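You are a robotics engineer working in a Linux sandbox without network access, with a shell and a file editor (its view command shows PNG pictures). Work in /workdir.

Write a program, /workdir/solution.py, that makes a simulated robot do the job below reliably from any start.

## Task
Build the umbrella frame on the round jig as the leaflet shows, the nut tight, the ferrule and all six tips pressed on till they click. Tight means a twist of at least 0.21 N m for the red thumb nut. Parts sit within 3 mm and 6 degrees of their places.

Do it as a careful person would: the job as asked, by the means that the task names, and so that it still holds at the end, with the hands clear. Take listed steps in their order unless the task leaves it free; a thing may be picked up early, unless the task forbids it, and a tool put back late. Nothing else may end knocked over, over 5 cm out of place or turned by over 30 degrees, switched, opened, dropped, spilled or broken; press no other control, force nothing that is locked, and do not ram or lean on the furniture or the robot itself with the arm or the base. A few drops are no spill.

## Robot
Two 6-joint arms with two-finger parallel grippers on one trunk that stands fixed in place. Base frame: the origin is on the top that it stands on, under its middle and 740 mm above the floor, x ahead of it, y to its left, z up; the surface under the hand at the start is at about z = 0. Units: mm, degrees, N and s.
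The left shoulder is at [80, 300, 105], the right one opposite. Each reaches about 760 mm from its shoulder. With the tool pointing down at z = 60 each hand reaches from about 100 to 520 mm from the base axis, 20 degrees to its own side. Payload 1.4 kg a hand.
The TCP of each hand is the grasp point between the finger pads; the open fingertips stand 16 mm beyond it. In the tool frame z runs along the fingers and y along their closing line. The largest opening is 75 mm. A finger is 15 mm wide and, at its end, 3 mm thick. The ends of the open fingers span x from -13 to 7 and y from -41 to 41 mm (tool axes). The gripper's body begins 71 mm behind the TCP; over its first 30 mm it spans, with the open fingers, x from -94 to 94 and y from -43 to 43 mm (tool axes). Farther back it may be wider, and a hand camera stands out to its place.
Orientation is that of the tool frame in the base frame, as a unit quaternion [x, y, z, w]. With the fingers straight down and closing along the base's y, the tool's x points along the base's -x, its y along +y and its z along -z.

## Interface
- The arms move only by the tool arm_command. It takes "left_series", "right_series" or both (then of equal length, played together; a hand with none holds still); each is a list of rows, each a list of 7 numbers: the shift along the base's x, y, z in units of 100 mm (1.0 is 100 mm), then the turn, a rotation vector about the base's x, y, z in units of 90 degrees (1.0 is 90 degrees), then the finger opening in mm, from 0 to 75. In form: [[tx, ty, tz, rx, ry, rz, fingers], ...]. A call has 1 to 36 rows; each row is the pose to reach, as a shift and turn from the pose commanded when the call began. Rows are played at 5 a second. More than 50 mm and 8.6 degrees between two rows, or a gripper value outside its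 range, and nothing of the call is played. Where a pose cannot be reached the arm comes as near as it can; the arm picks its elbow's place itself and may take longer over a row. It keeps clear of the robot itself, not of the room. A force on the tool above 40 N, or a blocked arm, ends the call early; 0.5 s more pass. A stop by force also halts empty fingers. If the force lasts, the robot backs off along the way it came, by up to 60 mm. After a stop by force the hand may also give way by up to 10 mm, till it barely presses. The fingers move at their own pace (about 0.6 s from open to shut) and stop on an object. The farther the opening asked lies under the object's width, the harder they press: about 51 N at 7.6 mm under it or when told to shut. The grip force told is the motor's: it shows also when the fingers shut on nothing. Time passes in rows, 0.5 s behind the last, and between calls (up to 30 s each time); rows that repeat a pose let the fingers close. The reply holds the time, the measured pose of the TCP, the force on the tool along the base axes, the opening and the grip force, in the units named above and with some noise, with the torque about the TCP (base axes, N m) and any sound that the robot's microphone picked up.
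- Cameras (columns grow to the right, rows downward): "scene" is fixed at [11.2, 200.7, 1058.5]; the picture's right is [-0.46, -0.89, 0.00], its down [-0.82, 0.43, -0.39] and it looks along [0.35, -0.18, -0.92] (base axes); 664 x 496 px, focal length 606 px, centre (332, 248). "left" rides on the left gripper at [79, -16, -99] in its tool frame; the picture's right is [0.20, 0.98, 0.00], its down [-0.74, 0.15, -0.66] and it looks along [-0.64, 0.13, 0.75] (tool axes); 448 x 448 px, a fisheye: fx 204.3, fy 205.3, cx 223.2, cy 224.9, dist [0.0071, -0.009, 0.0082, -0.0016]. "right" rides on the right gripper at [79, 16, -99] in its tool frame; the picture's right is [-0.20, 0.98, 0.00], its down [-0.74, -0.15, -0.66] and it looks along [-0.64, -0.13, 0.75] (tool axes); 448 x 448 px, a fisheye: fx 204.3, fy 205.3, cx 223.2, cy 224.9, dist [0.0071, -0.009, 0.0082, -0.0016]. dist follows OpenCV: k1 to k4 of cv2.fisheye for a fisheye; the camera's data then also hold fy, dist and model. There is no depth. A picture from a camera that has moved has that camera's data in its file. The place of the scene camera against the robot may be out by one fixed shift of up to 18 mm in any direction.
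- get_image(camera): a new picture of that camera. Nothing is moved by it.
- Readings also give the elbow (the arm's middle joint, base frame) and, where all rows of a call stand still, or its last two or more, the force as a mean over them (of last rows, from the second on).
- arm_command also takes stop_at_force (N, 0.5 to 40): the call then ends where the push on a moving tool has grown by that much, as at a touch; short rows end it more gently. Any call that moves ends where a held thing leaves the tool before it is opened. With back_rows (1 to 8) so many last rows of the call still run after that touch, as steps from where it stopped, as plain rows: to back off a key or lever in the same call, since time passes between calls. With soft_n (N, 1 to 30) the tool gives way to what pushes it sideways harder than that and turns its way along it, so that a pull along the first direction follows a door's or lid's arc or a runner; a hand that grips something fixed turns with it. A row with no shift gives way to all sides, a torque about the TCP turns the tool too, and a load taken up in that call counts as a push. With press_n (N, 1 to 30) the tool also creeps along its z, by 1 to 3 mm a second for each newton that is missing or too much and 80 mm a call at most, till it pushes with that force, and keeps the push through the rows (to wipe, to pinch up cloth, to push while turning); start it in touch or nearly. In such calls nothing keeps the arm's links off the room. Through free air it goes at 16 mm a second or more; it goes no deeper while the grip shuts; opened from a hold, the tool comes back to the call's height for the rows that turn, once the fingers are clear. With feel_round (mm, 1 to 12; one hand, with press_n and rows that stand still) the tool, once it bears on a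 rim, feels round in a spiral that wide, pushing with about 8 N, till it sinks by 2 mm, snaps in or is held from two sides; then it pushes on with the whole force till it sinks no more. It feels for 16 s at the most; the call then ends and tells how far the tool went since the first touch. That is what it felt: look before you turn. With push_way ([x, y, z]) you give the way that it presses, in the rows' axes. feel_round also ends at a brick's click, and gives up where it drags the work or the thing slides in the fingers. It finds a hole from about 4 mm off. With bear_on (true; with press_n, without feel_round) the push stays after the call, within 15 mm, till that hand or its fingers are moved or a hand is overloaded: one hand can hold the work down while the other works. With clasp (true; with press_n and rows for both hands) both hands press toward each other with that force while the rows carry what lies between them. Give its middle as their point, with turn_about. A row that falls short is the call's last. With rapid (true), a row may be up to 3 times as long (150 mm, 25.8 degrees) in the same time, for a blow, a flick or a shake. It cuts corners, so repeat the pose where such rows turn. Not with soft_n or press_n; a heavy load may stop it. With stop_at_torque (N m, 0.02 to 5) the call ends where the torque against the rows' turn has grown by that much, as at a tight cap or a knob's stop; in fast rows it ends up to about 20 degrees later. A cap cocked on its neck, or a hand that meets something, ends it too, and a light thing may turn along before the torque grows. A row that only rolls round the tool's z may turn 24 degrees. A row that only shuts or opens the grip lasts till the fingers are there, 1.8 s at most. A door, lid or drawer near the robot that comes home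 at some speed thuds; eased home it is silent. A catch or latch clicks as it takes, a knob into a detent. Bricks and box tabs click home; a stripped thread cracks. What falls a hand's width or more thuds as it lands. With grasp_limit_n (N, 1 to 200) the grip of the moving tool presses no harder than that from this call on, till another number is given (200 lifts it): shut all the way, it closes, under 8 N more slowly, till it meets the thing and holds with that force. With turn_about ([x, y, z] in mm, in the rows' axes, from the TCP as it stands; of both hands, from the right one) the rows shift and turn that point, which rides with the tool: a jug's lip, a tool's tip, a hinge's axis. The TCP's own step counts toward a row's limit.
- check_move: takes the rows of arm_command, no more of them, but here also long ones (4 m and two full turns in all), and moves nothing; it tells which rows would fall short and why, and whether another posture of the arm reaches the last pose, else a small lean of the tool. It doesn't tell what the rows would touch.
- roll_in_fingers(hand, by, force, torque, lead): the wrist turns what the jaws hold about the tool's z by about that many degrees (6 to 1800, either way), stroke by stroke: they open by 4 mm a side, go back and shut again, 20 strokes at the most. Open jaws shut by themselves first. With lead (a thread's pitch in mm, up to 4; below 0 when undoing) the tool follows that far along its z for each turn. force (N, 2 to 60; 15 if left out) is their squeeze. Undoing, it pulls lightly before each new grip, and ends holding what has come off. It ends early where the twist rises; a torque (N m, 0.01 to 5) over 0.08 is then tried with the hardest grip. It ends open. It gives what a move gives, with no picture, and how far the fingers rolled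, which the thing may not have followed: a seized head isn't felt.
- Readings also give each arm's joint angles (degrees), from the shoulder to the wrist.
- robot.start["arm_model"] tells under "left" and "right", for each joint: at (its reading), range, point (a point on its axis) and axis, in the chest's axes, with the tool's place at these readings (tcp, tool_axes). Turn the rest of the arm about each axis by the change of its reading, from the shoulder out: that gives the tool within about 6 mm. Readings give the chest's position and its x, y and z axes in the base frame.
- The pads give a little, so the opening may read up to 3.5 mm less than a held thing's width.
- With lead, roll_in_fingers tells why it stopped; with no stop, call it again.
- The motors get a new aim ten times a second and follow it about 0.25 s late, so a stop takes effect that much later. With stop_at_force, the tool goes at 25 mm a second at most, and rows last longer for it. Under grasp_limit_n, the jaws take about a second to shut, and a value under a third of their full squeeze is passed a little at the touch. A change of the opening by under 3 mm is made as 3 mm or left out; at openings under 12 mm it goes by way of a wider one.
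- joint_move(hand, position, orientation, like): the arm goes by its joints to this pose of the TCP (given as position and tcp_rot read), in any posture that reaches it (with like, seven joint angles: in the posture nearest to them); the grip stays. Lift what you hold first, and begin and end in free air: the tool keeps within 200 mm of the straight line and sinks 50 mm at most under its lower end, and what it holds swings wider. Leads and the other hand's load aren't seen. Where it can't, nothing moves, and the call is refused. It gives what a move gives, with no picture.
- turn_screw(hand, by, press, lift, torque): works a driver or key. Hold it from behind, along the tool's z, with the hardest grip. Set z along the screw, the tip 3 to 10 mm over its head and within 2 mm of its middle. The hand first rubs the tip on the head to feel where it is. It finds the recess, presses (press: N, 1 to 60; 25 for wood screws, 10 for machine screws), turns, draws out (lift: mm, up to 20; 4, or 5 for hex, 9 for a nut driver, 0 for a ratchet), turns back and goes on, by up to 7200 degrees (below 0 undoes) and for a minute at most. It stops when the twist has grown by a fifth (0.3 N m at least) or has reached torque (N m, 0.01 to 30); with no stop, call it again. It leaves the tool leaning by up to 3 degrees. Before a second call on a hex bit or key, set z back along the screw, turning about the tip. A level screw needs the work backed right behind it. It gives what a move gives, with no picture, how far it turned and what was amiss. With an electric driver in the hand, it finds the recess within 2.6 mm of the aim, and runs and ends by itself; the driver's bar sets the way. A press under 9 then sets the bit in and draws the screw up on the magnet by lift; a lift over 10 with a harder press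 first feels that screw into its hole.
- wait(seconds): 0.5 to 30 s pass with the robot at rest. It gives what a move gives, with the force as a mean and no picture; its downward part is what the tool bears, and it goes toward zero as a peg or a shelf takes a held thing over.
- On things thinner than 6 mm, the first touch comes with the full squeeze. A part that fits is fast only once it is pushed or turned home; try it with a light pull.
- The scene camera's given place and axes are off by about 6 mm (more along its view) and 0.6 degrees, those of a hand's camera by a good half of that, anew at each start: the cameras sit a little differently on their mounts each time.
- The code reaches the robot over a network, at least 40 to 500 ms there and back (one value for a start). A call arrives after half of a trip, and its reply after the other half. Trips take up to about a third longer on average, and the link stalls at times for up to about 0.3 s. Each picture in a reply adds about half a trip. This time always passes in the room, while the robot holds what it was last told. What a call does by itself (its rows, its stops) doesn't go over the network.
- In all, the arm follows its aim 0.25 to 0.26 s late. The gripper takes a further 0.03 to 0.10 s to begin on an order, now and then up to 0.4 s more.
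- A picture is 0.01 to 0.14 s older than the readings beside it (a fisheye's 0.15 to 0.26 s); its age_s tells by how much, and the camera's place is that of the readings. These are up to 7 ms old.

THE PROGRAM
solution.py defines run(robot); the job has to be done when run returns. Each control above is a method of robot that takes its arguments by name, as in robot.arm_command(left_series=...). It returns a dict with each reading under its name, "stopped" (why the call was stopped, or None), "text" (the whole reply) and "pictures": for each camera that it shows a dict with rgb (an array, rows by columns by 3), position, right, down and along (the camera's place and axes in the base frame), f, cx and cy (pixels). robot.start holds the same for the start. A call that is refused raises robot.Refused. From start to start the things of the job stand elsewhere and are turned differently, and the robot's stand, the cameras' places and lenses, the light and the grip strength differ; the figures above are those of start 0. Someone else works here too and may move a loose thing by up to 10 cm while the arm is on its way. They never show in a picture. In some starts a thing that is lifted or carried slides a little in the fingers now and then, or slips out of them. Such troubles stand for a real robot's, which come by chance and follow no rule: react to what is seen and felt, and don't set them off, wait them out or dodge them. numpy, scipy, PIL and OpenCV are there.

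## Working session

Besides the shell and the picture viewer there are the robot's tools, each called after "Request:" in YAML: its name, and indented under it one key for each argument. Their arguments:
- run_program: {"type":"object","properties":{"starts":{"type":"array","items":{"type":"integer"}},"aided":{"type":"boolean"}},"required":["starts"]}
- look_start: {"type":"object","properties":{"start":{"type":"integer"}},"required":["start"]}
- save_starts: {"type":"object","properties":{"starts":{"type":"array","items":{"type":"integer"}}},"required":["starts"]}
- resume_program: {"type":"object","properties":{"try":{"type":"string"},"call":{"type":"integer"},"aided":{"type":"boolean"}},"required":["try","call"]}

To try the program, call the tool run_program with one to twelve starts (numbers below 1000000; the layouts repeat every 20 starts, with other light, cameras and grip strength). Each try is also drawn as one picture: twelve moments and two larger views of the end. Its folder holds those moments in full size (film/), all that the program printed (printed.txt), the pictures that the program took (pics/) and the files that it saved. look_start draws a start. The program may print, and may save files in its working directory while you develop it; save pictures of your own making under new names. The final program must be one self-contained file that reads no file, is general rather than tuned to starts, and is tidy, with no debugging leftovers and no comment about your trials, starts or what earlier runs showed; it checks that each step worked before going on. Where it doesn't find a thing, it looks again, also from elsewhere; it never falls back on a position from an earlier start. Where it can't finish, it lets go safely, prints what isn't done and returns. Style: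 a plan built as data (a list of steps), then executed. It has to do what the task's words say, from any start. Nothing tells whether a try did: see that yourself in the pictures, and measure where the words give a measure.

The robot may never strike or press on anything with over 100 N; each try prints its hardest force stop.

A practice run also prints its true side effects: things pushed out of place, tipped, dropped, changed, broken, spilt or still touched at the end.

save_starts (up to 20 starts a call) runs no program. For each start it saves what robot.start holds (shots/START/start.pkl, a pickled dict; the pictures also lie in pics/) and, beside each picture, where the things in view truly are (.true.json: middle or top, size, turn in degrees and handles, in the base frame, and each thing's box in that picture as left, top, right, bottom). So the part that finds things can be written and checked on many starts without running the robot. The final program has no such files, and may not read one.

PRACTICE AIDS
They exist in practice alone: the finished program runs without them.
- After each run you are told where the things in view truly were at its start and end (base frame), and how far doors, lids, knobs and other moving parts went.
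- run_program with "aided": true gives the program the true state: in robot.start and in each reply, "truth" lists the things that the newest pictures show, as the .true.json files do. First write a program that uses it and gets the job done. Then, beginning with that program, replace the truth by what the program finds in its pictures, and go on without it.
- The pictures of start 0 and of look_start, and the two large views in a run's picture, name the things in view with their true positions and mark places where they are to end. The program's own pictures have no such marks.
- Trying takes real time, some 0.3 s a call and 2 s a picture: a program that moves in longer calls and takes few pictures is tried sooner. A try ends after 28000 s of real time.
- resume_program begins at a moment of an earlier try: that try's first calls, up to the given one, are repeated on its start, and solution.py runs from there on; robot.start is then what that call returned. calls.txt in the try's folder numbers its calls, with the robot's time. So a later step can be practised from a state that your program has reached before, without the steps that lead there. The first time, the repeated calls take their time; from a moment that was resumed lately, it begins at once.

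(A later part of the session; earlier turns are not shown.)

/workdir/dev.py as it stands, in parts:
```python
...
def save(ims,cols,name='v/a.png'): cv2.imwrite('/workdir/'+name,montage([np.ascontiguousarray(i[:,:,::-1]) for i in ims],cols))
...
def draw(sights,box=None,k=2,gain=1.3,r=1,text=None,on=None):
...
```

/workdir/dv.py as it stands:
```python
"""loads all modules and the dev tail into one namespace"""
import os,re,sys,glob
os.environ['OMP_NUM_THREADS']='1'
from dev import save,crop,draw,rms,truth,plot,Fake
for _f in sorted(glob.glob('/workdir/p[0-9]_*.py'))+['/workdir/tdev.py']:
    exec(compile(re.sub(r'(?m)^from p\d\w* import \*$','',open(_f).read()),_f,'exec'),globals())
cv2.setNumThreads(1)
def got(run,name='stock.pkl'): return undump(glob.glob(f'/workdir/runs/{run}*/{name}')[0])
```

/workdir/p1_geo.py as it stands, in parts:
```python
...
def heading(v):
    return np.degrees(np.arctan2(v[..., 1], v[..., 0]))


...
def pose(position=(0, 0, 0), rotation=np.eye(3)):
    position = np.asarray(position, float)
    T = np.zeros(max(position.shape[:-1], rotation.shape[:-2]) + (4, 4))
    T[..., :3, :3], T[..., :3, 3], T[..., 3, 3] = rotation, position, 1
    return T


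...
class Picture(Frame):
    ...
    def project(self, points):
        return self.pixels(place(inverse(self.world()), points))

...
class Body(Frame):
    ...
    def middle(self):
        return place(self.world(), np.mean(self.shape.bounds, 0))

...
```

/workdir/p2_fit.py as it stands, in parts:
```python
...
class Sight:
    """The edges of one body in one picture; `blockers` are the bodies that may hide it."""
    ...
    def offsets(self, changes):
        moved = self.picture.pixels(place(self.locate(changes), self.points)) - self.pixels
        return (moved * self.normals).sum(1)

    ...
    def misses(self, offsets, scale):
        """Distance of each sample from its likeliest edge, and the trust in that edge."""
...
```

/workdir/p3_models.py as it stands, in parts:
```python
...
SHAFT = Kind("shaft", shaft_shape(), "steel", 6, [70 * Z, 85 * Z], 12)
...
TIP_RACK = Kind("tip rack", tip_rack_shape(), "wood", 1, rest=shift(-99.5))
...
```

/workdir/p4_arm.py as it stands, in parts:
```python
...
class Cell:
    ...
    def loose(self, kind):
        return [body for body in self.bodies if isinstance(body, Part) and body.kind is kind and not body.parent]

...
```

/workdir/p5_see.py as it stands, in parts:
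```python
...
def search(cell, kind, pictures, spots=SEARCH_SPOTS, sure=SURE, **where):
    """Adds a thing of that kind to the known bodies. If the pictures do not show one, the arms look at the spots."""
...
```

View /workdir/v/a.png

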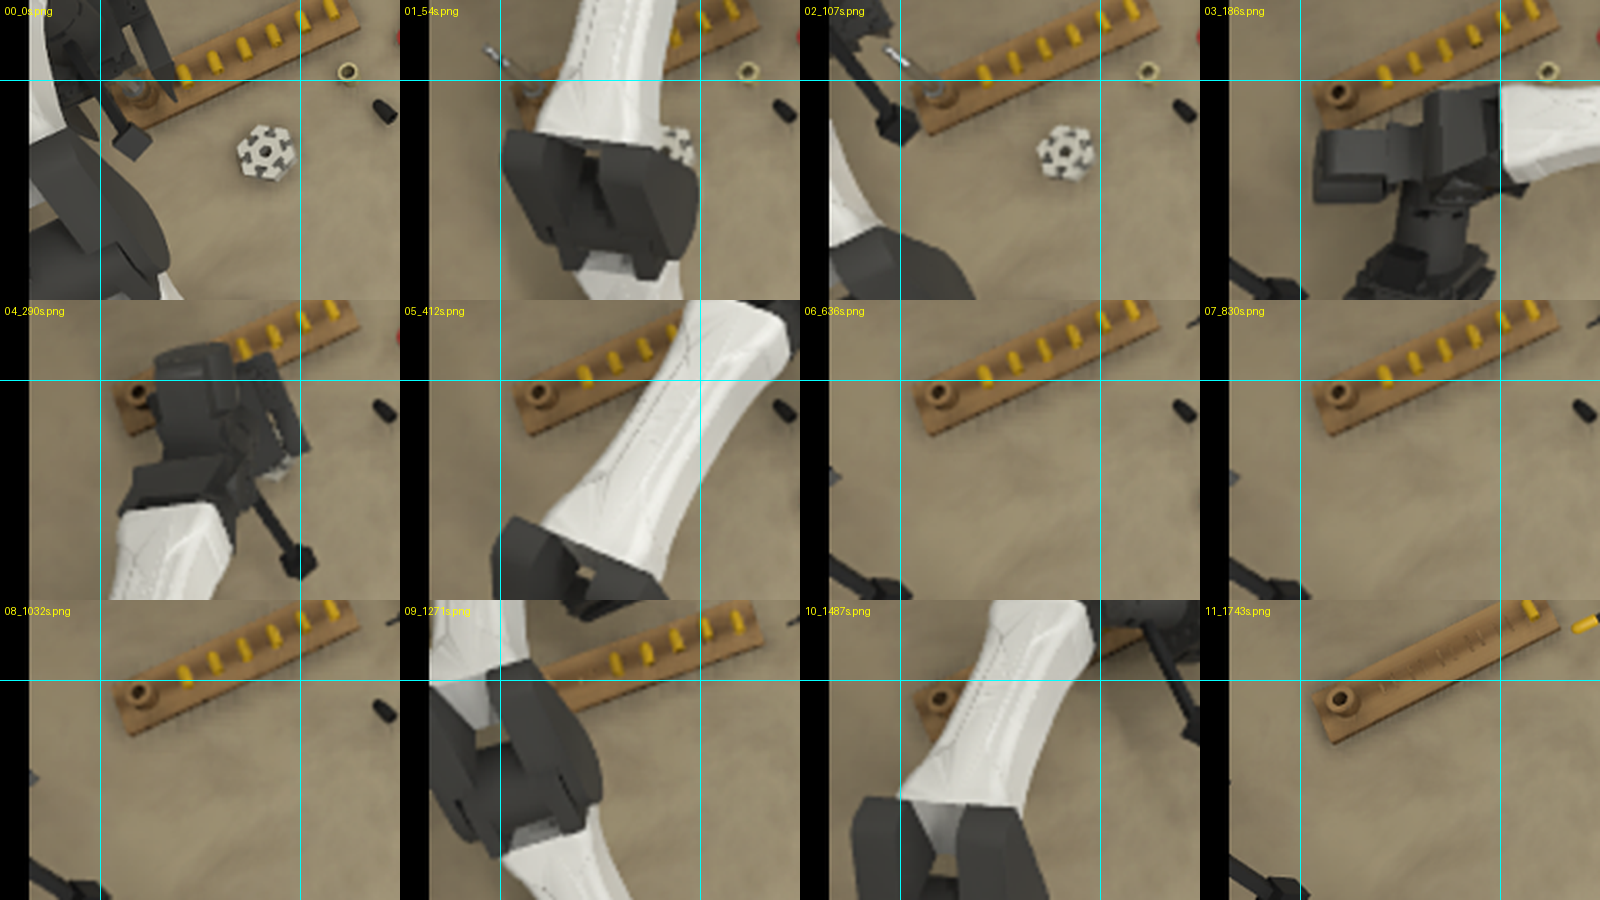

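```bash
cd /workdir; sed -n 207,247p runs/049_start77/say.txt | cut -c1-170; cat q23.py; python3 q23.py 049_start77 558 578 left | cut -c1-200; sed -n 1,161p p3_models.py | grep -n -i -A12 "def tip_rack\|^TIP"
```

```text
take tip left 560 match 0.63 [ 0.  -0.2 -0.9  1.   0.   0. ]
  top -0.4 [1.6, 0.1, 3.7]
  miss [-1.7 -0.5 -3.1] width 15.5 F [2.3, 0.2, 0.7]
  miss [-1.5 -0.  -1.4] width 10.2 F [-0.1, 0.2, 1.2]
  witness 80 0.92 -> 0.37 11 [ 14.  25.  76.  35.  43. -69.] [  49. -167.   73.]
  first tilt 30 [28. 42. 58. 53. 79. 61.]
  SLID [-2.4 -0.4  1.3  0.   0.4 -0.3] 0.68 0.92
  watch 580 99 93 96 91 0 0 0 0 86 91 [ 7.1  1.8 18.9 -0.7  0.9  1.1] inhand [ 0.1 -0.1 -0.2 -0.2] 
  watch 583 92 75 96 91 0 0 0 0 90 91 [-1.1  0.7  4.5  0.5  0.6 -0. ] inhand [ 0.2 -0.2 -0.5  0.4] 
  enter [-0.9 -0.3 -4.3 -0.6 -0.6 -0.2] [2.1, -0.5, 1.2] ['snap']
  watch 590 90 76 95 88 0 0 0 0 92 91 [-0.3  0.4 -2.3 -0.3 -0.6 -0.5] inhand [ 0.1 -0.1 -0.3  0.3] 
  4.0 591 2.1 2.5 0.2 [ 1.  0.  0.  2. -4. -0.] F 4.4 0.4 [] 
  6.0 592 6.2 2.5 0.8 [ 2.  0.  1.  3. -5. -0.] F 7.7 2.9 [] 
  8.0 593 8.7 2.1 0.7 [ 3.  1. -0.  5. -7. -0.] F 8.8 1.0 [] 
  10.0 594 10.6 2.8 0.7 [ 4.  0.  1.  6. -9. -0.] F 12.4 4.1 [] 
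  12.0 595 16.0 3.7 1.2 [  4.   0.   1.   7. -10.  -0.] F 12.6 0.2 ['snap'] 
  after 599 0.94 58 [-0.3 -0.1  0.3 -0.1 -0.1 -0. ]
DONE tip 1 600 1236.8
take tip right 603 match 0.26 [ 0.  -0.1  0.3 -0.   0.   0. ]
SETBACK tip 2 603 the tip is not where it was seen
take tip left 644 match 0.79 [ 0.6  0.7 -0.5  2.   0.   0. ]
  top 0.1 [0.5, 0.6, 3.0]
  miss [-0.  -0.3 -0.7] width 15.5 F [1.3, 0.2, -0.1]
  miss [-0.2  0.6  0.3] width 10.2 F [-0.9, 0.2, 0.2]
  witness 80 0.90 -> 0.28 14 [37. 28. 75. 44. 88. 95.] [ 28.  49. 131.]
  first tilt 75 [ 56. -10. 160. -34. 141. 110.]
  watch 663 92 100 89 78 0 76 0 0 85 90 [ 3.2  1.1 16.2  0.1  0.4 -0.5] inhand [ 1.3 -0.5 -0.6 -1. ] 
  watch 666 92 100 78 79 0 79 0 0 86 89 [-0.8  0.2  5.1  0.   0.6  1.2] inhand [ 1.3 -0.5 -0.8 -0.8] 
  enter [ 0.3 -1.9 -4.5 -1.3 -0.5 -0.3] [-0.6, 1.4, 0.3] ['snap']
  watch 670 89 100 76 84 0 80 0 0 86 89 [ 0.1  0.  -2.8 -2.7 -1.7 -0.1] inhand [ 1.4 -0.4 -0.4 -1.3] 
  4.0 671 1.0 1.6 0.2 [ 1. -0. -0. -2. -4. -0.] F 5.0 0.3 [] 
  6.0 672 4.8 1.3 0.8 [ 1. -1. -0. -2. -5. -0.] F 7.0 1.0 [] 
  8.0 673 6.8 1.0 0.3 [ 2. -0. -1. -3. -8. -0.] F 10.7 0.6 [] 
  10.0 674 11.4 1.2 1.3 [ 2. -0. -1. -4. -8. -0.] F 9.7 0.8 ['snap'] 
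  after 678 0.82 53 [-0.2  0.3 -0.4 -0.4 -0.1 -0. ]
DONE tip 2 679 1402.3
take tip left 681 match 0.58 [ 0.3 -2.3 -1.8 -0.5 -0.   0. ]
  top 0.0 [-1.2, 0.0, 2.3]
  miss [-1.  -1.2 -2.5] width 15.5 F [-0.2, 0.0, 0.6]
  miss [ 0.5 -0.3  0.6] width 10.2 F [0.3, -0.2, 1.2]
  set down [ 1.1  0.  -0.2 -0.   0.1  0.1] [-0.1, -0.5, 1.2]
from dv import *
np.set_printoptions(precision=1,suppress=True,linewidth=170)
run,a,b=sys.argv[1],int(sys.argv[2]),int(sys.argv[3]); h=sys.argv[4]
for n,c,args,r in got(run,'log.pkl'):
    if a<=n<=b and c=='arm_command': print(n,r['clock'],np.array(r[h+'_position']),'w',r[h+'_grip_width'],'g',r[h+'_grasp_force'],'F',np.array(r[h+'_ft_force']),r.get('heard',''),(r['stopped'] or '')[:60])
558 1159.4 [297.  363.7 269.7] w 26.7 g 0.0 F [0.7 0.1 0. ]  
559 1162.1 [447.5 256.2  60.8] w 23.9 g 0.0 F [-1.8  0.  -1. ]  
561 1164.4 [451.  255.6  40. ] w 23.9 g 0.0 F [ 0.  -0.5  1.3]  
562 1166.5 [450.7 255.5  26.2] w 23.9 g 0.1 F [1.6 0.1 3.7]  
563 1168.7 [449.7 256.5  32.2] w 23.9 g 0.2 F [-2.8  0.7  0.2]  
564 1171.0 [452.1 254.4  35. ] w 23.9 g 0.1 F [ 0.4  0.7 -0.2]  
565 1173.1 [449.2 255.5  31. ] w 23.9 g 0.0 F [0.3 0.1 0.4]  
566 1175.3 [451.8 256.   35.3] w 23.9 g 0.0 F [0.3 0.  1.1]  
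567 1176.6 [449.5 256.5  26.4] w 23.9 g 0.0 F [1.2 0.1 0.8]  
568 1178.1 [449.7 256.1  26.4] w 15.5 g 58.7 F [2.3 0.2 0.7]  
569 1179.6 [449.7 256.2  26.4] w 23.6 g 0.1 F [ 0.9 -0.5  0.3]  
570 1181.8 [451.5 258.2  35.3] w 23.6 g 0.0 F [ 4.5 -0.7  1.6]  
571 1184.1 [450.3 254.4  34.4] w 23.6 g 0.0 F [-0.7  0.5  0.5]  
572 1186.4 [450.6 254.9  34.5] w 23.6 g 0.1 F [-0.4  0.2  0.8]  
573 1187.6 [449.4 256.   28.1] w 23.6 g 0.1 F [1.6 0.3 0.9]  
574 1189.1 [449.8 256.1  29.8] w 10.2 g 57.8 F [-0.1  0.2  1.2]  
575 1191.0 [448.8 255.7  67. ] w 10.2 g 58.0 F [-2.4  0.6 -2.7]  
576 1193.5 [512.2  -0.3 121.2] w 10.2 g 57.8 F [-2.4  1.  -1. ]  
577 1199.5 [513.1  -0.3 121.5] w 10.2 g 58.6 F [-1.9  1.2 -0.5]  
578 1201.7 [506.   -5.7 116.5] w 10.2 g 58.0 F [ 2.2 -0.6  0.6]  
38:def tip_rack_shape():
39-    return Shape().prism(rectangle(-30, 229, 30, 0), 10, (35, 10), 1).tube(14, 10, 28)
40-
41-
42-def shaft_shape():
43-    shaft = Shape().prism(polygon(6, 12, 0), 25, 2, 8, ends=(-1,)).tube(11, 25, 31, spacing=2)
44-    shaft.prism(polygon(6, 12, 31), 68, 2, 16, ends=(1,))
45-    return shaft.lathe([(0, 99), (3.85, 99), (3.85, 139.3), (3, 140.2), (0, 140.2)], 2)
46-
47-
48-def crown_shape():
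49-    side = [(26, -15), (26, -3.4), (21, -3.4), (21, -6.4), (15.2, -6.4), (15.2, 6.4), (21, 6.4), (21, 3.4), (26, 3.4)]
50-    top = place(spin(Z, np.arange(0, 360, 60)), np.c_[side, np.full(9, 16)]).reshape(-1, 3)
--
82:TIP_PROFILE = [(2.5, 0), (6, 0), (6, 20.5), (5.3, 23), (3.6, 25.1), (1, 26), (0, 26)]
83-
84-SHAFT = Kind("shaft", shaft_shape(), "steel", 6, [70 * Z, 85 * Z], 12)
85-RUNNER = Kind("runner", Shape().lathe(RUNNER_PROFILE, 2), "black", 0, [28 * Z], 38)
86-SPACER = ring("spacer", "cream", 10.5, 20, 7.2)
87-CROWN = Kind("crown", crown_shape(), "white", 6, [9 * Z], 52)
88-RIB = Kind("rib", rib_shape(), "black", 1, [32 * X, 48 * X, 64 * X], 6, shift(-66.5, 0, 4))
89-COVER = ring("cover", "black", 25, 8, 4.4)
90-WASHER = ring("washer", "blue", 16, 8, 4.4)
91-NUT = ring("nut", "red", 13.7, 13, 4.2)
92-FERRULE = Kind("ferrule", Shape().lathe(FERRULE_PROFILE, 1.5), "black", 0, [13 * Z], 15,
93-               shift(z=7.4) @ spin(Y, 92.5) @ shift(z=-13))
94:TIP = Kind("tip", Shape().lathe(TIP_PROFILE, 1.5), "yellow", 0, [14 * Z], 12,
95-           shift(z=6) @ spin(Y, 90) @ shift(z=-13), rails=2.0)
96-RIB_RACK = Kind("rib rack", rib_rack_shape(), "wood", 2)
97:TIP_RACK = Kind("tip rack", tip_rack_shape(), "wood", 1, rest=shift(-99.5))
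98-
99-
100-class Part(Body):
101-    def __init__(self, kind, pose, parent=None):
102-        super().__init__(kind.shape, pose, parent)
103-        self.kind = kind
104-
105-    def axis(self):
106-        return self.world()[:3, 0 if self.kind is RIB else 2]
107-
108-    def upright(self):
109-        return abs(self.axis()[2]) > 0.8
```

```bash
cd /workdir; cat p4_arm.py
```

```text
from p3_models import *


# ---------------------------------------------------------------- the arms' geometry

JOINT_RANGES = np.array([[-148, 173], [-88, 118], [20, 175], [-88, 88], [2, 178], [-118, 118]], float)
PARKED = np.array([-15, -15, 85, 80, 90, 0.0])
DETOUR = np.array([0.45, 1.4, 1.5, 1.4, 0.8, 0.9])
STIFFNESS = np.array([80, 80, 80, 10, 10, 10]) * 1000 * np.radians(1)  # N mm per degree
UPPER_ARM, FOREARM = 264.0, np.hypot(245, 60)
TOOL_IN_WRIST = shift(-44, 0, -166.3) @ spin(Y, 180)


def links(side, q):
    """The frames of the six joints and of the tool; side is 1 for the right arm, -1 for the left."""
    q = np.moveaxis(q, -1, 0)
    steps = [shift(60, -300 * side, 105) @ spin(Z, side * q[0]), shift(20) @ spin(Y, q[1]),
             shift(z=UPPER_ARM) @ spin(Y, q[2] - 90), shift(245, 0, 60) @ spin(Y, q[3] - 90),
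             shift(z=-74) @ spin(X, side * (90 - q[4])), spin(Z, -side * q[5]), TOOL_IN_WRIST]
    return list(itertools.accumulate(steps, np.matmul))


def forward(side, q):
    return links(side, q)[-1]


def backward(side, T):
    """Joint angles for tool poses; NaN out of reach."""
    wrist = T @ inverse(TOOL_IN_WRIST)
    d = wrist[..., :3, 3] - [60, -300 * side, 105]
    azimuth = heading(d)
    M = spin(Z, -azimuth) @ wrist
    lean = np.degrees(np.arcsin(np.clip(-M[..., 1, 2], -1, 1)))
    pitch = np.arctan2(M[..., 0, 2], M[..., 2, 2])
    roll = heading((spin(X, -lean) @ spin(Y, -np.degrees(pitch)) @ M)[..., 0])
    out, up = length(d[..., :2]) - 20 + 74 * np.sin(pitch), d[..., 2] + 74 * np.cos(pitch)
    span = np.hypot(out, up)
    with np.errstate(invalid="ignore"):
        upper = np.arctan2(out, up) - np.arccos((UPPER_ARM ** 2 + span ** 2 - FOREARM ** 2) / (2 * UPPER_ARM * span))
    fore = np.arctan2(60, 245) - np.arctan2(up - UPPER_ARM * np.cos(upper), out - UPPER_ARM * np.sin(upper))
    return np.stack([side * azimuth, np.degrees(upper), wrap(np.degrees(fore - upper) + 90),
                     wrap(np.degrees(pitch - fore) + 90), 90 - side * lean, -side * roll], -1)


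def slack(q):
    """Degrees to the nearest joint's end; the wrist coming near the first joint's axis counts as one."""
    upper, fore, pitch = np.moveaxis(np.radians(np.cumsum(q[..., 1:4], -1) - [0, 90, 180]), -1, 0)
    out = 20 + UPPER_ARM * np.sin(upper) + 245 * np.cos(fore) + 60 * np.sin(fore) - 74 * np.sin(pitch)
    ends = np.minimum(q - JOINT_RANGES[:, 0], JOINT_RANGES[:, 1] - q).min(-1)
    return np.nan_to_num(np.minimum(ends, (out - 45) / 2.5), nan=-99)


def error_terms(side, q):
    """What the true joint angles differ from their readings by: offsets, sag and play under the hand's weight."""
    frames = links(side, q)
    weight = frames[-1] @ [-40, 0, -95, 1]
    lever = np.stack([(np.cross((weight - frame[..., 3])[..., :3], -Z) * (frame[..., :3, :3] @ axis)).sum(-1)
                      for frame, axis in zip(frames, (Z, Y, Y, Y, -side * X, -side * Z))], -1)[..., None]
    one = np.broadcast_to(np.eye(6), q.shape + (6,))
    return np.concatenate([one, (one * lever / 200)[..., 1:5], (one * np.tanh(lever / 5))[..., 3:]], -1)


ERROR_GUESS = np.array([0, 0, 0, 0, 0, 0, 0.2, 0.3, 0.4, 0.4, 0.2, 0.2, 0.2])
ERROR_SPREAD = np.array([1, 1, 1.5, 2.5, 2.5, 2.5, 0.3, 0.3, 0.4, 0.4, 0.15, 0.15, 0.15])
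TRUNK_GUESS, TRUNK_SPREAD = np.array([0, -0.9]), np.array([0.4, 0.7])


def trunk_pose(tilts):
    """The trunk's lean about the chest."""
    return shift(z=105) @ spin(X, tilts[0]) @ spin(Y, tilts[1]) @ shift(z=-105)


LIMBS = {1: Shape().rod((0, 0, 0), (0, 0, 300), 46), 2: Shape().rod((-30, 0, 50), (280, 0, 50), 42),
         6: Shape().rod((-44, 0, -85), (-44, 0, -200), 36)}


def pose_spread(mm, degrees):
    return np.repeat([mm, degrees], 3).astype(float)


# ---------------------------------------------------------------- one arm

class Arm:
    """One arm. Poses and joint angles are the true ones, as far as the calibration tells them."""

    def __init__(self, cell, name):
        self.cell, self.name, self.side = cell, name, 1 if name == "right" else -1
        self.errors = ERROR_GUESS.copy()
        self.mount = self.seen_mount = inverse(self.read_pose()) @ camera_pose(cell.readings["pictures"][name])
        self.opening, self.load = 75.0, None
        self.hand, self.bias, self.onward, self.claims = None, np.eye(4), np.ones(6), []
        self.retreat, self.carry, self.shunned = [], None, []
        self.lens = Picture(cell.readings["pictures"][name], np.eye(4))
        self.restart()
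        self.sense()

    def links(self, q):
        return [self.cell.trunk @ T for T in links(self.side, q)]

    def forward(self, q):
        return self.cell.trunk @ forward(self.side, q)

    def backward(self, T):
        return backward(self.side, inverse(self.cell.trunk) @ T)

    def slack(self, q):
        return slack(q - self.errors[:6])

    def reading(self, key):
        return self.cell.readings[f"{self.name}_{key}"]

    def strain(self, q, point, force):
        """How far past q the soft joints have to be aimed for the hand to exert that force at that point."""
        held = inverse(self.forward(q)) @ np.append(point, 1)
        levers = (self.forward(q[..., None, :] + 0.01 * np.eye(6)) @ held[..., None, :, None])[..., :3, 0] - point
        return levers @ force / np.radians(0.01) / STIFFNESS

    def strength(self, q, point, way):
        """The greatest push along the way that the arm can give in these postures."""
        forces = np.arange(2, 37.0, 2)
        strain = forces[:, None] * self.strain(q, point, way)[..., None, :]
        lag = self.forward(q[..., None, :] + strain) - self.forward(q[..., None, :])
        fine = (abs(strain).max(-1) < 13.5) & (length(lag[..., :3, 3]) < 95) & (self.slack(q[..., None, :] + strain) > 2)
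        return 2.0 * np.cumprod(fine, -1).sum(-1)

    def read_pose(self):
        return pose(self.reading("position"), Rotation.from_quat(self.reading("tcp_rot")).as_matrix())

    def read_joints(self):
        q = backward(self.side, self.read_pose())
        return q if slack(q) > 0 else np.delete(self.reading("joint angles"), 2)

    def true_joints(self, q):
        return q + error_terms(self.side, q) @ self.errors

    def motor_joints(self, q):
        """The readings at which the joints truly have these angles."""
        guess = q
        for _ in range(8):
            guess = guess + 0.8 * (q - self.true_joints(guess))
        return guess

    def joints(self):
        return self.true_joints(self.read_joints())

    @property
    def width(self):
        return float(np.clip(self.reading("grip_width"), 0, 75))

    @property
    def shoulder(self):
        return np.array([60, -300 * self.side, 105.0])

    def restart(self):
        """Takes the pose that the arm has as the one that it aims at."""
        self.commanded, self.goal = self.read_pose(), self.joints()

    def sense(self):
        """Renews the hand's frame from the readings; `bias` is how far it was seen to be off since it last moved."""
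        self.hand = Body(hand_shape(round(self.width)), self.forward(self.joints()) @ self.bias)
        if self.load:
            self.load.parent = self.hand

    def aim(self):
        return self.forward(self.goal)

    def play(self, path, **options):
        """Plays joint rows. Returns why the arm did not go all the way, or None."""
        self.bias = np.eye(4)
        for first in range(0, len(path), 36):
            q = path[first:first + 36]
            poses = forward(self.side, self.motor_joints(q))
            rows = np.c_[(poses - self.commanded)[:, :3, 3] / 100, turn_vector(poses @ inverse(self.commanded)) / 90,
                         np.full(len(q), self.opening)]
            reply = self.cell.call("arm_command", **{f"{self.name}_series": rows.tolist()}, **options)
            self.sense()
            short = next((str(v) for k, v in reply.items() if k.startswith(self.name) and "out of reach" in k), None)
            if reply["stopped"]:
                self.restart()
                return reply["stopped"]
            if short:
                self.note_shortfall(short, [self.commanded, *poses])
                return short
            self.commanded, self.goal = poses[-1], q[-1]
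        return None

    def note_shortfall(self, report, poses):
        """Works out from the robot's report at which pose between two rows the arm is now aimed."""
        told = re.search(r"row (\d+):.*short by ([\d.]+) mm", report)
        row, lack = (int(told[1]), float(told[2])) if told else (1, np.inf)
        before, wanted = poses[row - 1:row + 1]
        self.commanded = blend(before, wanted, [max(0, 1 - lack / (length((wanted - before)[:3, 3]) + 0.01))])[0]
        self.goal = self.true_joints(backward(self.side, self.commanded))
        if not told or self.slack(self.goal) < -5:
            self.restart()

    def rows_through(self, stations, mm=35.0, degrees=7.5, start=None):
        """Rows along straight lines in joint space from the present goal, each row short enough."""
        rows, q = [], self.goal if start is None else start
        for station in stations:
            fine = q + (station - q) * np.linspace(0, 1, 41)[:, None]
            T = self.forward(fine)
            steps = motion(inverse(T[:-1]) @ T[1:])
            cost = np.r_[0, np.cumsum(np.maximum.reduce([length(steps[:, :3]) / mm, length(steps[:, 3:]) / degrees,
                                                         abs(np.diff(fine, axis=0)).max(1) / 10]) + 1e-9)]
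            shares = np.interp(np.linspace(0, cost[-1], int(cost[-1]) + 2)[1:], cost, np.linspace(0, 1, 41))
            rows.append(q + (station - q) * shares[:, None])
            q = station
        return np.concatenate(rows)

    def rows_along(self, poses, mm=15.0, degrees=7.5, partly=False):
        """Rows along straight lines of the tool from the present goal; if `partly`, as far as the arm reaches."""
        rows, T = [], self.aim()
        for target in poses:
            step = motion(inverse(T) @ target)
            count = int(max(length(step[:3]) / mm, length(step[3:]) / degrees)) + 1
            rows.append(self.backward(blend(T, target, np.arange(1, count + 1) / count)))
            T = target
        rows = np.concatenate(rows)
        in_reach = np.minimum.accumulate(self.slack(rows)) > -1
        if not in_reach[0 if partly else -1]:
            raise Setback(f"the {self.name} arm cannot reach along its way")
        return rows[in_reach]

    def move(self, rows):
        """A move through free air."""
        trouble = self.play(np.r_[rows, rows[-1:]])
        if trouble:
            raise Setback(f"the {self.name} arm was stopped: {trouble}")

    def glide(self, *poses, mm=15.0):
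        self.move(self.rows_along(poses, mm))

    def approach(self, T, way):
        """Comes to a pose in free air from the side that `way` points to. Each joint arrives turning as
        it will go on to, so friction holds it back by the same angle each time, and that lag is allowed for."""
        line = self.backward(pose(np.linspace(9, 0, 5)[:, None] * way) @ T)
        q = line[-1]
        if self.slack(line).min() < 0:
            raise Setback(f"the {self.name} arm cannot reach along its way")
        advance = (T - self.forward(q + np.eye(6)))[:, :3, 3] @ way
        self.onward = np.sign(q - line[2] + 0.04 * advance + 0.12 * self.onward)
        first = np.where(self.onward * (q - line[0]) < DETOUR, q - self.onward * DETOUR, line[0])
        self.move(np.r_[self.rows_along([self.forward(first)]), [first], line[1:]])
        self.restart()

    def settle(self, T, way, within):
        """Approaches a pose till the hand is that near to it, across the way."""
        for _ in range(4):
            self.approach(T, way)
            miss = (self.hand.pose - T)[:3, 3]
            if length(miss - 0.7 * (miss @ way) * way) < within:
                return

    def withdraw(self):
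        """Goes back into free air by the poses noted on the way in."""
        poses, self.retreat = self.retreat, []
        if poses:
            self.move(self.rows_along(poses, 10, partly=True))

    def holds(self, kind):
        return self.width > max(kind.width - 4.5, 2)

    def travel(self, q):
        """Goes to these joint angles by a clear way."""
        self.move(self.rows_through(self.cell.route(self, q)))

    def grip(self, opening, **options):
        self.opening = float(np.clip(opening, 0, 75))
        self.play(np.repeat([self.goal], 3, 0), **options)

    def picture(self):
        data = self.cell.call("get_image", camera=self.name)["pictures"][self.name]
        self.sense()
        picture = Picture(data, self.mount, self.hand)
        picture.arm, picture.joints, picture.tints = self, self.read_joints(), None
        other = self.cell.other(self)
        picture.robot = [self.hand, other.hand, self.cell.stand, *self.limbs(), *other.limbs()]
        return picture

    def limbs(self):
        frames = self.links(self.joints())
        return [Body(shape, frames[k]) for k, shape in LIMBS.items()]

    def balls(self, frames, opening, load):
        """Centres and radii of balls that fill the hand, what it holds and the arm."""
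        hand = hand_balls(self.side, round(opening))
        hand = hand if load is None else np.r_[hand, load]
        parts = [(frames[6], hand), (frames[4], np.array([(0, 0, 0, 36), (40, 0, 0, 36), (0, 0, 74, 40.0)])),
                 (frames[2], np.array([(x, 0, 50, 42.0) for x in range(0, 240, 45)])),
                 (frames[1], np.array([(0, 0, z, 46.0) for z in range(60, 300, 50)]))]
        return (np.concatenate([place(T, balls[:, :3]) for T, balls in parts], 1),
                np.concatenate([balls[:, 3] for _, balls in parts]), len(hand))

    def load_balls(self):
        return place_balls(self.load.pose, self.load.kind.balls) if self.load else None

    def room(self, postures=None):
        """Balls that fill the room that the arm takes up now and in the postures that it claims."""
        q = np.array(postures or [self.goal, *self.claims])
        centres, radii, _ = self.balls(self.links(q), self.opening, None if postures else self.load_balls())
        keep = coarse(radii)
        return np.c_[centres[:, keep].reshape(-1, 3), np.tile(radii[keep], len(q))]


# ---------------------------------------------------------------- the robot among its things

class Cell:
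    """The robot and what is known of the things around it."""

    ROOMY = 20.0

    def __init__(self, robot):
        self.robot, self.readings = robot, robot.start
        self.sounds, self.trunk = [], trunk_pose(TRUNK_GUESS)
        self.left, self.right = self.arms = Arm(self, "left"), Arm(self, "right")
        stand = Shape().tube(56, 0, 60).tube(50, 60, 115).rod((0, 0, 110), (-250, 0, 700), 30)
        reserve = Shape()
        for arm in self.arms:
            foot = pose(arm.shoulder * [1, 1, 0])
            stand.join(Shape().solid(corners((-55, 55), (-115, 115), (0, 7))).tube(50, 0, 140), foot)
            reserve.join(Shape().solid(corners((-40, 40), (-115, 115), (0, 55))).tube(68, 0, 170), foot)
        self.stand, self.reserve = Body(stand, np.eye(4)), Body(reserve, np.eye(4))
        self.bodies, self.pictures, self.unseen, self.jig, self.focus = [], [], [], None, None
        self.placed, self.done = {}, set()

    def call(self, control, **arguments):
        try:
            reply = getattr(self.robot, control)(**arguments)
        except self.robot.Refused as refusal:
            raise Setback(f"{control} was refused: {refusal}") from refusal
        if "left_position" in reply:
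            self.readings = reply
        self.sounds += [str(reply["heard"])] if reply.get("heard") else []
        return reply

    def other(self, arm):
        return self.left if arm is self.right else self.right

    def loose(self, kind):
        return [body for body in self.bodies if isinstance(body, Part) and body.kind is kind and not body.parent]

    def gaps(self, arm, q, opening, load=None, bodies=None):
        """For each row of joint angles, the least gaps to anything else: that of the fingertips with their
        `load` (balls in the tool frame), and that of the rest of the arm. With `bodies`, it is for a later
        scene: those bodies, and the other arm parked."""
        frames = arm.links(q)
        centres, radii, in_hand = arm.balls(frames, opening, load)
        gaps = centres[..., 2] - radii
        points, sizes = centres.reshape(-1, 3), np.tile(radii, len(q))
        low, high = points.min(0) - 70, points.max(0) + 70
        for body in [self.stand, self.reserve, *self.unseen, *(self.bodies if bodies is None else bodies)]:
            T = body.world()
            box = place(T, corners(*zip(*body.shape.bounds)))
            if (box.max(0) > low).all() and (box.min(0) < high).all():
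                near = np.flatnonzero(points[:, 2] - sizes < box[:, 2].max() + self.ROOMY)
                near = near[abs(points[near, 0] - box[:, 0].mean()) - sizes[near] < np.ptp(box[:, 0]) / 2 + self.ROOMY]
                if body in (self.stand, self.reserve):
                    near = near[near % len(radii) < len(radii) - 5]
                gap = body.shape.distance(place(inverse(T), points[near]), sizes[near], self.ROOMY)
                gaps.flat[near] = np.minimum(gaps.flat[near], gap)
        big = np.flatnonzero(radii > 12.5)
        others = self.other(arm).room() if bodies is None else self.other(arm).room([PARKED])
        others = others[(abs(others[:, :3] - (low + high) / 2) < (high - low) / 2 + 80).all(1)]
        own = coarse(radii)
        to_other = length(centres[:, own, None] - others[:, :3]) - radii[own, None] - others[:, 3] - 36
        hand = big[big < in_hand]
        to_self = length(centres[:, hand, None] - centres[:, None, -11:-1]) - radii[hand, None] - radii[-11:-1]
        to_self[:, :3, 3:6] = self.ROOMY
        rest = np.minimum.reduce([gaps[:, radii > 7.5].min(1), to_other.min((1, 2), initial=99), to_self.min((1, 2))])
        return np.minimum([gaps[:, radii <= 7.5].min(1), rest], self.ROOMY)

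    def clearance(self, arm, q, opening, load=None):
        return self.gaps(arm, q, opening, load).min(0)

    def route(self, arm, goal):
        """Joint stations of a clear way to the goal."""
        start, load = arm.goal, arm.load_balls()
        ends = np.array([start, goal])
        end_gaps, end_points = self.clearance(arm, ends, arm.opening, load), arm.forward(ends)[:, :3, 3]

        def clear(way, gap):
            q = arm.rows_through(way[1:], 12, 4, way[0])
            near_ends = end_gaps + gap / 120 * length(arm.forward(q)[:, None, :3, 3] - end_points) - 1.5
            return (arm.slack(q).min() >= min(3, arm.slack(ends).min())
                    and (self.clearance(arm, q, arm.opening, load) >= np.minimum(near_ends.min(1), gap)).all())

        lifts = np.array([(0, -a, -b, 0, 0, 0) for a, b in [(0, 0), (10, 0), (20, 0), (35, 0), (10, 20), (25, -15), (50, -10)]])
        ways = sorted(([start, start + a, goal + b, goal] for a in lifts for b in lifts),
                      key=lambda way: length(np.diff(way, axis=0)).sum())
        way = (next((way for way in ways if clear(way, 17)), None)
               or grow_way(start, goal, lambda *leg: clear(leg, 14)) or grow_way(start, goal, lambda *leg: clear(leg, 6)))
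        if not way:
            raise Setback(f"no clear way for the {arm.name} arm")
        return [q for before, q in zip(way, way[1:]) if abs(q - before).max() > 1e-6] or [goal]


def grow_way(start, goal, clear):
    """Grows trees of clear legs from both ends till they meet. Returns the stations, or None."""
    random, trees = np.random.default_rng(0), ([[start]], [[goal]])
    for k in range(700):
        mine, other = trees[k % 2], trees[1 - k % 2]
        target = start + (goal - start) * random.uniform(size=6) + random.normal([0, -15, 0, 0, 0, 0], 30)
        branch = min(mine, key=lambda branch: length(branch[-1] - target))
        q = branch[-1] + unit(target - branch[-1]) * random.uniform(5, 35)
        if clear(branch[-1], q):
            mine.append([*branch, q])
            rest = min(other, key=lambda branch: length(branch[-1] - q))
            if clear(q, rest[-1]):
                stations = (mine[-1] + rest[::-1])[::1 - 2 * (k % 2)]
                way = stations[:1]
                for here, after in zip(stations[1:], stations[2:]):
                    way += [] if clear(way[-1], after) else [here]
                return way + [goal]
    return None


def coarse(radii):
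    return np.flatnonzero((radii > 12.5) | (np.arange(len(radii)) % 7 == 0))


def place_balls(T, balls):
    return np.c_[place(T, balls[:, :3]), balls[:, 3]]
```

```bash
cd /workdir; for n in 61 62 63 64 65 66 67 68 69 70 75 77; do echo -n "$n: "; grep -A3 "^take tip" runs/049_start$n/say.txt | grep miss | sed 's/.*miss //; s/ F.*//' | tr '\n' ';' | sed 's/  */ /g; s/width //g'; echo; done; head -20 runs/049_start68/say.txt | cut -c1-150
```

```text
61: [-0.6 0.2 -2.1] 15.5;[ 0.1 -0.6 1. ] 10.4;[-0.5 -0.2 0.6] 10.4;[ 0.3 -0.2 0.6] 10.1;[-0.4 1.3 -0.3] 10.4;[-1.2 -0.3 -1.4] 10.4;[0.8 0.1 1.1] 10.1;[0.5 0.7 0.7] 10.1;[-0.3 -0.9 1.5] 10.1;
62: [-0.9 0.1 -2.5] 15.5;[-0.6 -0.5 0.2] 10.2;[-0.5 0.1 -0.4] 10.2;[-0.9 -0.3 -0.5] 10.4;[ 0.2 0.1 -0.4] 10.2;[-0.3 -0.1 -1.1] 10.2;[-0.2 0.1 0.8] 10.1;[-0.5 0. -2.9] 15.5;[-0. 0.2 0.9] 10.1;[-1.9 0. -2.1] 15.4;[0.1 1.2 1.3] 10.1;[-0.6 -0.4 -0.9] 10.1;
63: [ 0.1 -0.1 -0.6] 10.1;[ 0.8 0.2 -0.5] 15.4;[-0.8 -0.9 0.1] 10.2;[-0.4 0.2 -0.5] 10.2;[ 0.4 0.2 -1.2] 10.3;[-0.8 0.6 1.6] 10.0;[-0. -0.1 -0.6] 10.2;[-0.4 -0.1 -2.6] 15.4;[0.4 0.3 0.7] 10.1;[-0.9 0.9 -0.2] 10.1;
64: [-0.5 -0.1 -0.1] 10.2;[ 0.4 -0.6 -1. ] 10.2;[ 0.4 -0.2 0.4] 10.2;[-0.9 -0.9 -0.9] 10.2;[-0.5 0.5 -1.1] 10.2;[ 0.2 -0.8 -0.2] 10.0;[ 1. -0. -0.1] 10.0;[ 0.9 0.5 -2.9] 10.9;[-0.5 -0.1 0.2] 10.0;
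65: [-0.1 0.1 -1.3] 10.1;[-0.1 -0.1 -1.7] 10.4;[-0.6 1.1 -1.6] 10.1;[-0.2 -0.2 -0.3] 10.1;[ 0. -0.3 -0.4] 10.1;[-0.2 -0. 0.8] 10.1;[-0. -0.6 -0.3] 15.3;[-1.6 -0. -1.1] 10.1;[-1.1 0.8 -1.5] 15.3;[ 0.2 0.4 -0.1] 10.1;[ 0.5 -0. 0.7] 10.1;
66: [-0.2 0.3 0.1] 10.3;[-0.2 0.4 -0.5] 10.3;[-1. -0.1 -1. ] 15.4;[0.7 0.1 0.2] 10.1;[ 0. -0. 0.1] 10.3;[ 0.2 -0.2 0.1] 10.2;[-1.1 -0.1 -1.1] 10.1;[-1.2 -0.5 -0.5] 10.7;[ 0.9 0.6 -2.9] 10.3;
67: [-0.2 -0.6 -0.5] 10.1;[-0.2 -0.1 -0.1] 10.4;[-0.2 -0.1 -0.3] 10.4;[ 0.4 -0.1 -0.4] 15.5;[ 0.7 -0.1 0.8] 10.1;[-0.5 0.1 0.6] 10.1;[-1. -0.3 -1.7] 15.5;[0.3 0.4 1. ] 10.1;[-1.6 0.2 -2.8] 15.5;[ 0.5 -0.1 0.2] 10.1;[-1.1 -0.1 -0.8] 10.1;[1. 1.4 0.1] 10.1;
68: [ 0.3 -0.2 -0.5] 10.2;[-0.6 -1.1 -1.6] 10.3;[-0.2 -0.1 -0.2] 10.3;[-0.1 -1.1 -1. ] 10.2;[ 0. 0.5 -1.3] 15.4;[-0.2 -0. -1.8] 15.4;[ 0.2 -0.1 -0.7] 10.2;[-0.4 0.4 -0.8] 10.3;[0. 0.2 0.3] 10.0;
69: [-0.7 -0.7 -0.4] 10.3;[-0.6 0. -1. ] 10.3;[-0.7 -1. 0.3] 10.3;[-0.6 0.1 -1.8] 15.6;[-1.2 -0.7 -2.7] 15.6;[ 1. -0.1 -0.5] 10.3;[-1.3 -0.3 -0.4] 10.3;[-1.1 0.3 -0.9] 10.3;[ 0.4 0.7 -0.9] 10.3;[0.8 0.2 0.2] 10.6;[ 1.2 -0.3 0.8] 10.3;
70: [-0.8 -0. -1.2] 10.4;[ 0.2 -0.4 -0.9] 10.7;[ 0.1 -0.1 -0.4] 10.4;[-0.5 0.8 0.4] 10.4;[ 0.1 0.4 -0.3] 10.4;[ 0. 0.5 -0.1] 10.4;[-0.8 -0.3 -1.8] 15.5;[-0.1 0.3 1.7] 10.0;[ 0.5 0.3 -0.4] 10.4;
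75: [ 0.4 -0.1 0.9] 10.1;[-1.3 0.5 -0.9] 15.4;[ 0.8 -0.2 1.6] 10.1;[ 0.1 0.1 -0. ] 10.3;[ 0.6 0.1 -1.6] 10.3;[0.9 0.4 0.9] 10.8;[ 0.2 -0. 0.1] 10.3;[ 0.5 -0. -2.2] 10.3;[-1.1 -0.4 -0.8] 10.3;[0.3 0.3 0. ] 10.1;
77: [-1.7 -0.5 -3.1] 15.5;[-1.5 -0. -1.4] 10.2;[-0. -0.3 -0.7] 15.5;[-0.2 0.6 0.3] 10.2;[-1. -1.2 -2.5] 15.5;[ 0.5 -0.3 0.6] 10.2;[ 0.8 0.5 -1.7] 10.2;[-1.3 -0.4 -0.7] 10.8;[-0.7 -1.2 -1. ] 10.2;[ 1.5 -1. -2.8] 10.5;
DONE look round 54 100.8
take shaft left 56 match 0.47 [-3.7  0.8  1.  -0.1  0.2 -1. ]
SETBACK shaft 56 the shaft is not where it was seen
take shaft left 62 match 0.41 [-0.2 -0.1  0.   0.  -0.4  4.3]
SETBACK shaft 62 the shaft is not where it was seen
take shaft left 68 match 0.67 [-0.1  0.3 -0.6  0.   0.1 -1. ]
  miss [ 0.2  1.  -0.8] width 10.9 F [0.7, -1.0, 0.8]
  witness 80 0.38 -> 0.14 3 [20. 19. 92. 36. 69.  4.] [ -26. -107.  113.]
  first tilt 48 [ 44.   9. 102.  23.  80.  -9.]
  register 77 28 0.69 -> 0.77 [ 1.2 -1.8 -1.   0.3 -0.1  0.3]
  SLID [ 1.4 -0.2 -7.2  0.3 -0.7  0. ] 0.53 0.86
  watch 77 91 89 92 90 [-0.   8.9 14.7 -0.5  0.2  0. ] inhand [ 0.1 -0.  -0.3 -0. ] 
  watch 80 87 79 92 90 [ 1.6 -0.2  5.2  0.  -0.1 -0.3] inhand [-0.  -0.  -0.2  0.1] 
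  enter [-0.   0.  -7.4 -0.2 -0.1  0.1] [1.0, -0.7, 1.3] []
  watch 87 84 79 93 91 [-0.1 -0.1 -7.6 -0.3 -0.1  0.1] inhand [ 0.1 -0.1 -0.2 -0. ] 
  home [ 0.4 -0.6 -0.3 -0.5 -0.   0.1] [0.0, 0.2, 2.6] []
  after 91 0.77 143 [-0.   0.1  0.1 -0.  -0.  -0. ]
DONE shaft 92 170.0
take runner right 95 match 0.96 [-0.8  2.  -0.1 -0.1  0.  -0. ]
  miss [-0.9  0.1 -0.4] width 36.4 F [-0.6, -1.6, 1.0]
```

```bash
cd /workdir; for k in shaft runner spacer crown rib cover washer nut ferrule tip; do echo -n "$k: "; cat runs/04[6-9]_start*/say.txt | grep "^take $k " | awk '{print $6}' | sort -n | head -14 | tr '\n' ' '; echo " of $(cat runs/04[6-9]_start*/say.txt | grep -c "^take $k ")"; done; rm -f v/a.png; cat > q41.py <<'E'
from dv import *
P={p.call:p for p in got('049_start68','pics.pkl')}
cell=got('049_start68','lookround.pkl')['cell']
sh=cell.loose(SHAFT)[0]; rack=cell.loose(TIP_RACK)[0]
ims=[]
for c,st in (56,'fail56.pkl'),(62,'fail62.pkl'),(68,'fail62.pkl'):
    p=P[c]; cl=got('049_start68',st)['cell']; s=cl.loose(SHAFT)[0]; print(s.pose[:3,3],heading(s.pose[:,0]),sh.pose[:3,3],heading(sh.pose[:,0]))
    S=[Sight(p,b,[*p.robot,*cl.bodies]) for b in [s,cl.loose(TIP_RACK)[0]]]
    for x in S: x.search({},3); x.misses(x.offsets({}),0.8)
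    m=p.project(s.middle()); h=120
    ims.append(draw(S,(m[0]-h,m[1]-h,m[0]+h,m[1]+h),280/h,1.2,text=str(c),r=1.3))
save(ims,3)
E
timeout 200 python3 q41.py; sed -n 25,40p p3_models.py; sed -n 55,81p p3_models.py; sed -n 100,120p p3_models.py
```

```text
shaft: 0.41 0.47 0.61 0.62 0.66 0.67 0.69 0.70 0.70 0.70 0.72 0.77 0.79 0.79  of 24
runner: 0.88 0.89 0.92 0.92 0.92 0.93 0.93 0.94 0.94 0.94 0.94 0.94 0.94 0.95  of 22
spacer: 0.00 0.51 0.65 0.70 0.73 0.74 0.76 0.81 0.82 0.83 0.86 0.87 0.87 0.88  of 23
crown: 0.10 0.13 0.92 0.93 0.93 0.93 0.94 0.94 0.95 0.95 0.95 0.95 0.95 0.96  of 26
rib: 0.79 0.83 0.84 0.85 0.85 0.86 0.87 0.87 0.88 0.89 0.89 0.89 0.89 0.89  of 141
cover: 0.92 0.94 0.96 0.96 0.97 0.97 0.97 0.98 0.98 0.98 0.98 0.98 0.98 0.98  of 21
washer: 0.95 0.96 0.97 0.97 0.98 0.98 0.99 0.99 0.99 1.00 1.00 1.00 1.00 1.00  of 22
nut: 0.00 0.75 0.90 0.94 0.95 0.96 0.97 0.97 0.98 0.99 0.99 0.99 0.99 0.99  of 26
ferrule: 0.02 0.50 0.80 0.84 0.85 0.86 0.86 0.87 0.87 0.87 0.88 0.88 0.88 0.89  of 32
tip: 0.26 0.32 0.49 0.51 0.54 0.55 0.58 0.59 0.61 0.63 0.63 0.63 0.64 0.65  of 185
[437.15 392.91  10.74] -97.3916937602512 [435.98 389.34   9.74] -96.38726485249771
[438.08 405.15   9.77] -91.98259305180183 [435.98 389.34   9.74] -96.38726485249771
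[438.08 405.15   9.77] -91.98259305180183 [435.98 389.34   9.74] -96.38726485249771
    lean = shift(z=4) @ spin(Y, 30)
    face = place(lean, [(0, 211, 340), (0, 211, 0), (0, -211, 0), (0, -211, 340)])
    sheet = Shape().outline(face, lean[:3, :3] @ -X, (20, 40, 20), closed=False)
    return sheet.solid(np.r_[face, corners((0, 175), (-211, 211), (0,))])


def rib_rack_shape():
    rack = Shape().prism(rectangle(-115, 115, 60, 0), 6, (30, 15), 1)
    for y in (-42, 42):
        rack.prism(rectangle(-115, 115, 4, 6) + y * Y, 10, (20, 1), 1, ends=(1,))
    return rack


def tip_rack_shape():
    return Shape().prism(rectangle(-30, 229, 30, 0), 10, (35, 10), 1).tube(14, 10, 28)

def rib_shape():
    side = np.array([(0, -6, -4), (4.8, -6, -4), (4.8, -3, -4), (120, -3, -4)])
    rib = Shape().prism(np.r_[side, side[::-1] * [1, -1, 1]], 8, (2, 1, 24, 2, 24, 1, 2, 5), 3)
    rib.solids = []
    rib.solid(corners((0, 4.8), (-6, 6), (-4, 4))).solid(corners((4.8, 120), (-3, 3), (-4, 4)))
    return rib.join(Shape().lathe([(0, 120), (2, 120), (2, 132), (1.3, 133), (0, 133)], 1.5), spin(Y, 90))


class Kind:
    """A sort of part. `fold` is its symmetry about z (0 if round), `holds` are the points where it may be
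    gripped, `width` is its width there and `rest` its usual pose on a level top, between rails `rails` high."""

    def __init__(self, name, shape, colour, fold, holds=(), width=0.0, rest=np.eye(4), bore=0.0, rails=0.0):
        self.name, self.shape, self.colour, self.fold, self.rest, self.bore = name, shape, colour, fold, rest, bore
        self.holds, self.width, self.rails = holds, width, rails
        self.turns = spin(X, [0, 180]) if fold == 1 else spin(Z, np.arange(0, 360, 360 / (fold or 24)))
        points = np.r_[shape.points, shape.edges[:, 0]]
        points = points[np.unique((points / 7).round(), axis=0, return_index=True)[1]]
        self.balls = np.c_[points, np.ones(len(points))]


def ring(name, colour, radius, height, bore):
    return Kind(name, Shape().tube(radius, 0, height, bore, 2), colour, 0, [0.6 * height * Z], 2 * radius, bore=bore)


RUNNER_PROFILE = [(7.2, 0), (17, 0), (17, 5), (12.4, 5), (12.4, 24), (19, 24), (19, 32), (7.2, 32)]
FERRULE_PROFILE = [(4.4, 0), (7.9, 0), (7.5, 11), (6.55, 23), (4, 27.6), (0, 27.6)]
class Part(Body):
    def __init__(self, kind, pose, parent=None):
        super().__init__(kind.shape, pose, parent)
        self.kind = kind

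    def axis(self):
        return self.world()[:3, 0 if self.kind is RIB else 2]

    def upright(self):
        return abs(self.axis()[2]) > 0.8

    def heights(self):
        z = place(self.world(), self.shape.points)[:, 2]
        return z.min(), z.max()


# ---------------------------------------------------------------- the hand, in the tool frame

FINGER_THICKNESS = np.array([(16, 2.6), (15, 2.8), (8, 4.15), (0, 5.5), (-8, 7.2), (-20, 10.8), (-35, 17.5),
                             (-50, 23.8), (-71, 24)])
FINGER_BACK = np.array([(16, -6, 0), (14, -7, 0.1), (7, -13.6, 0.2), (0, -19.5, 0.2), (-8, -27, 0.8),
```

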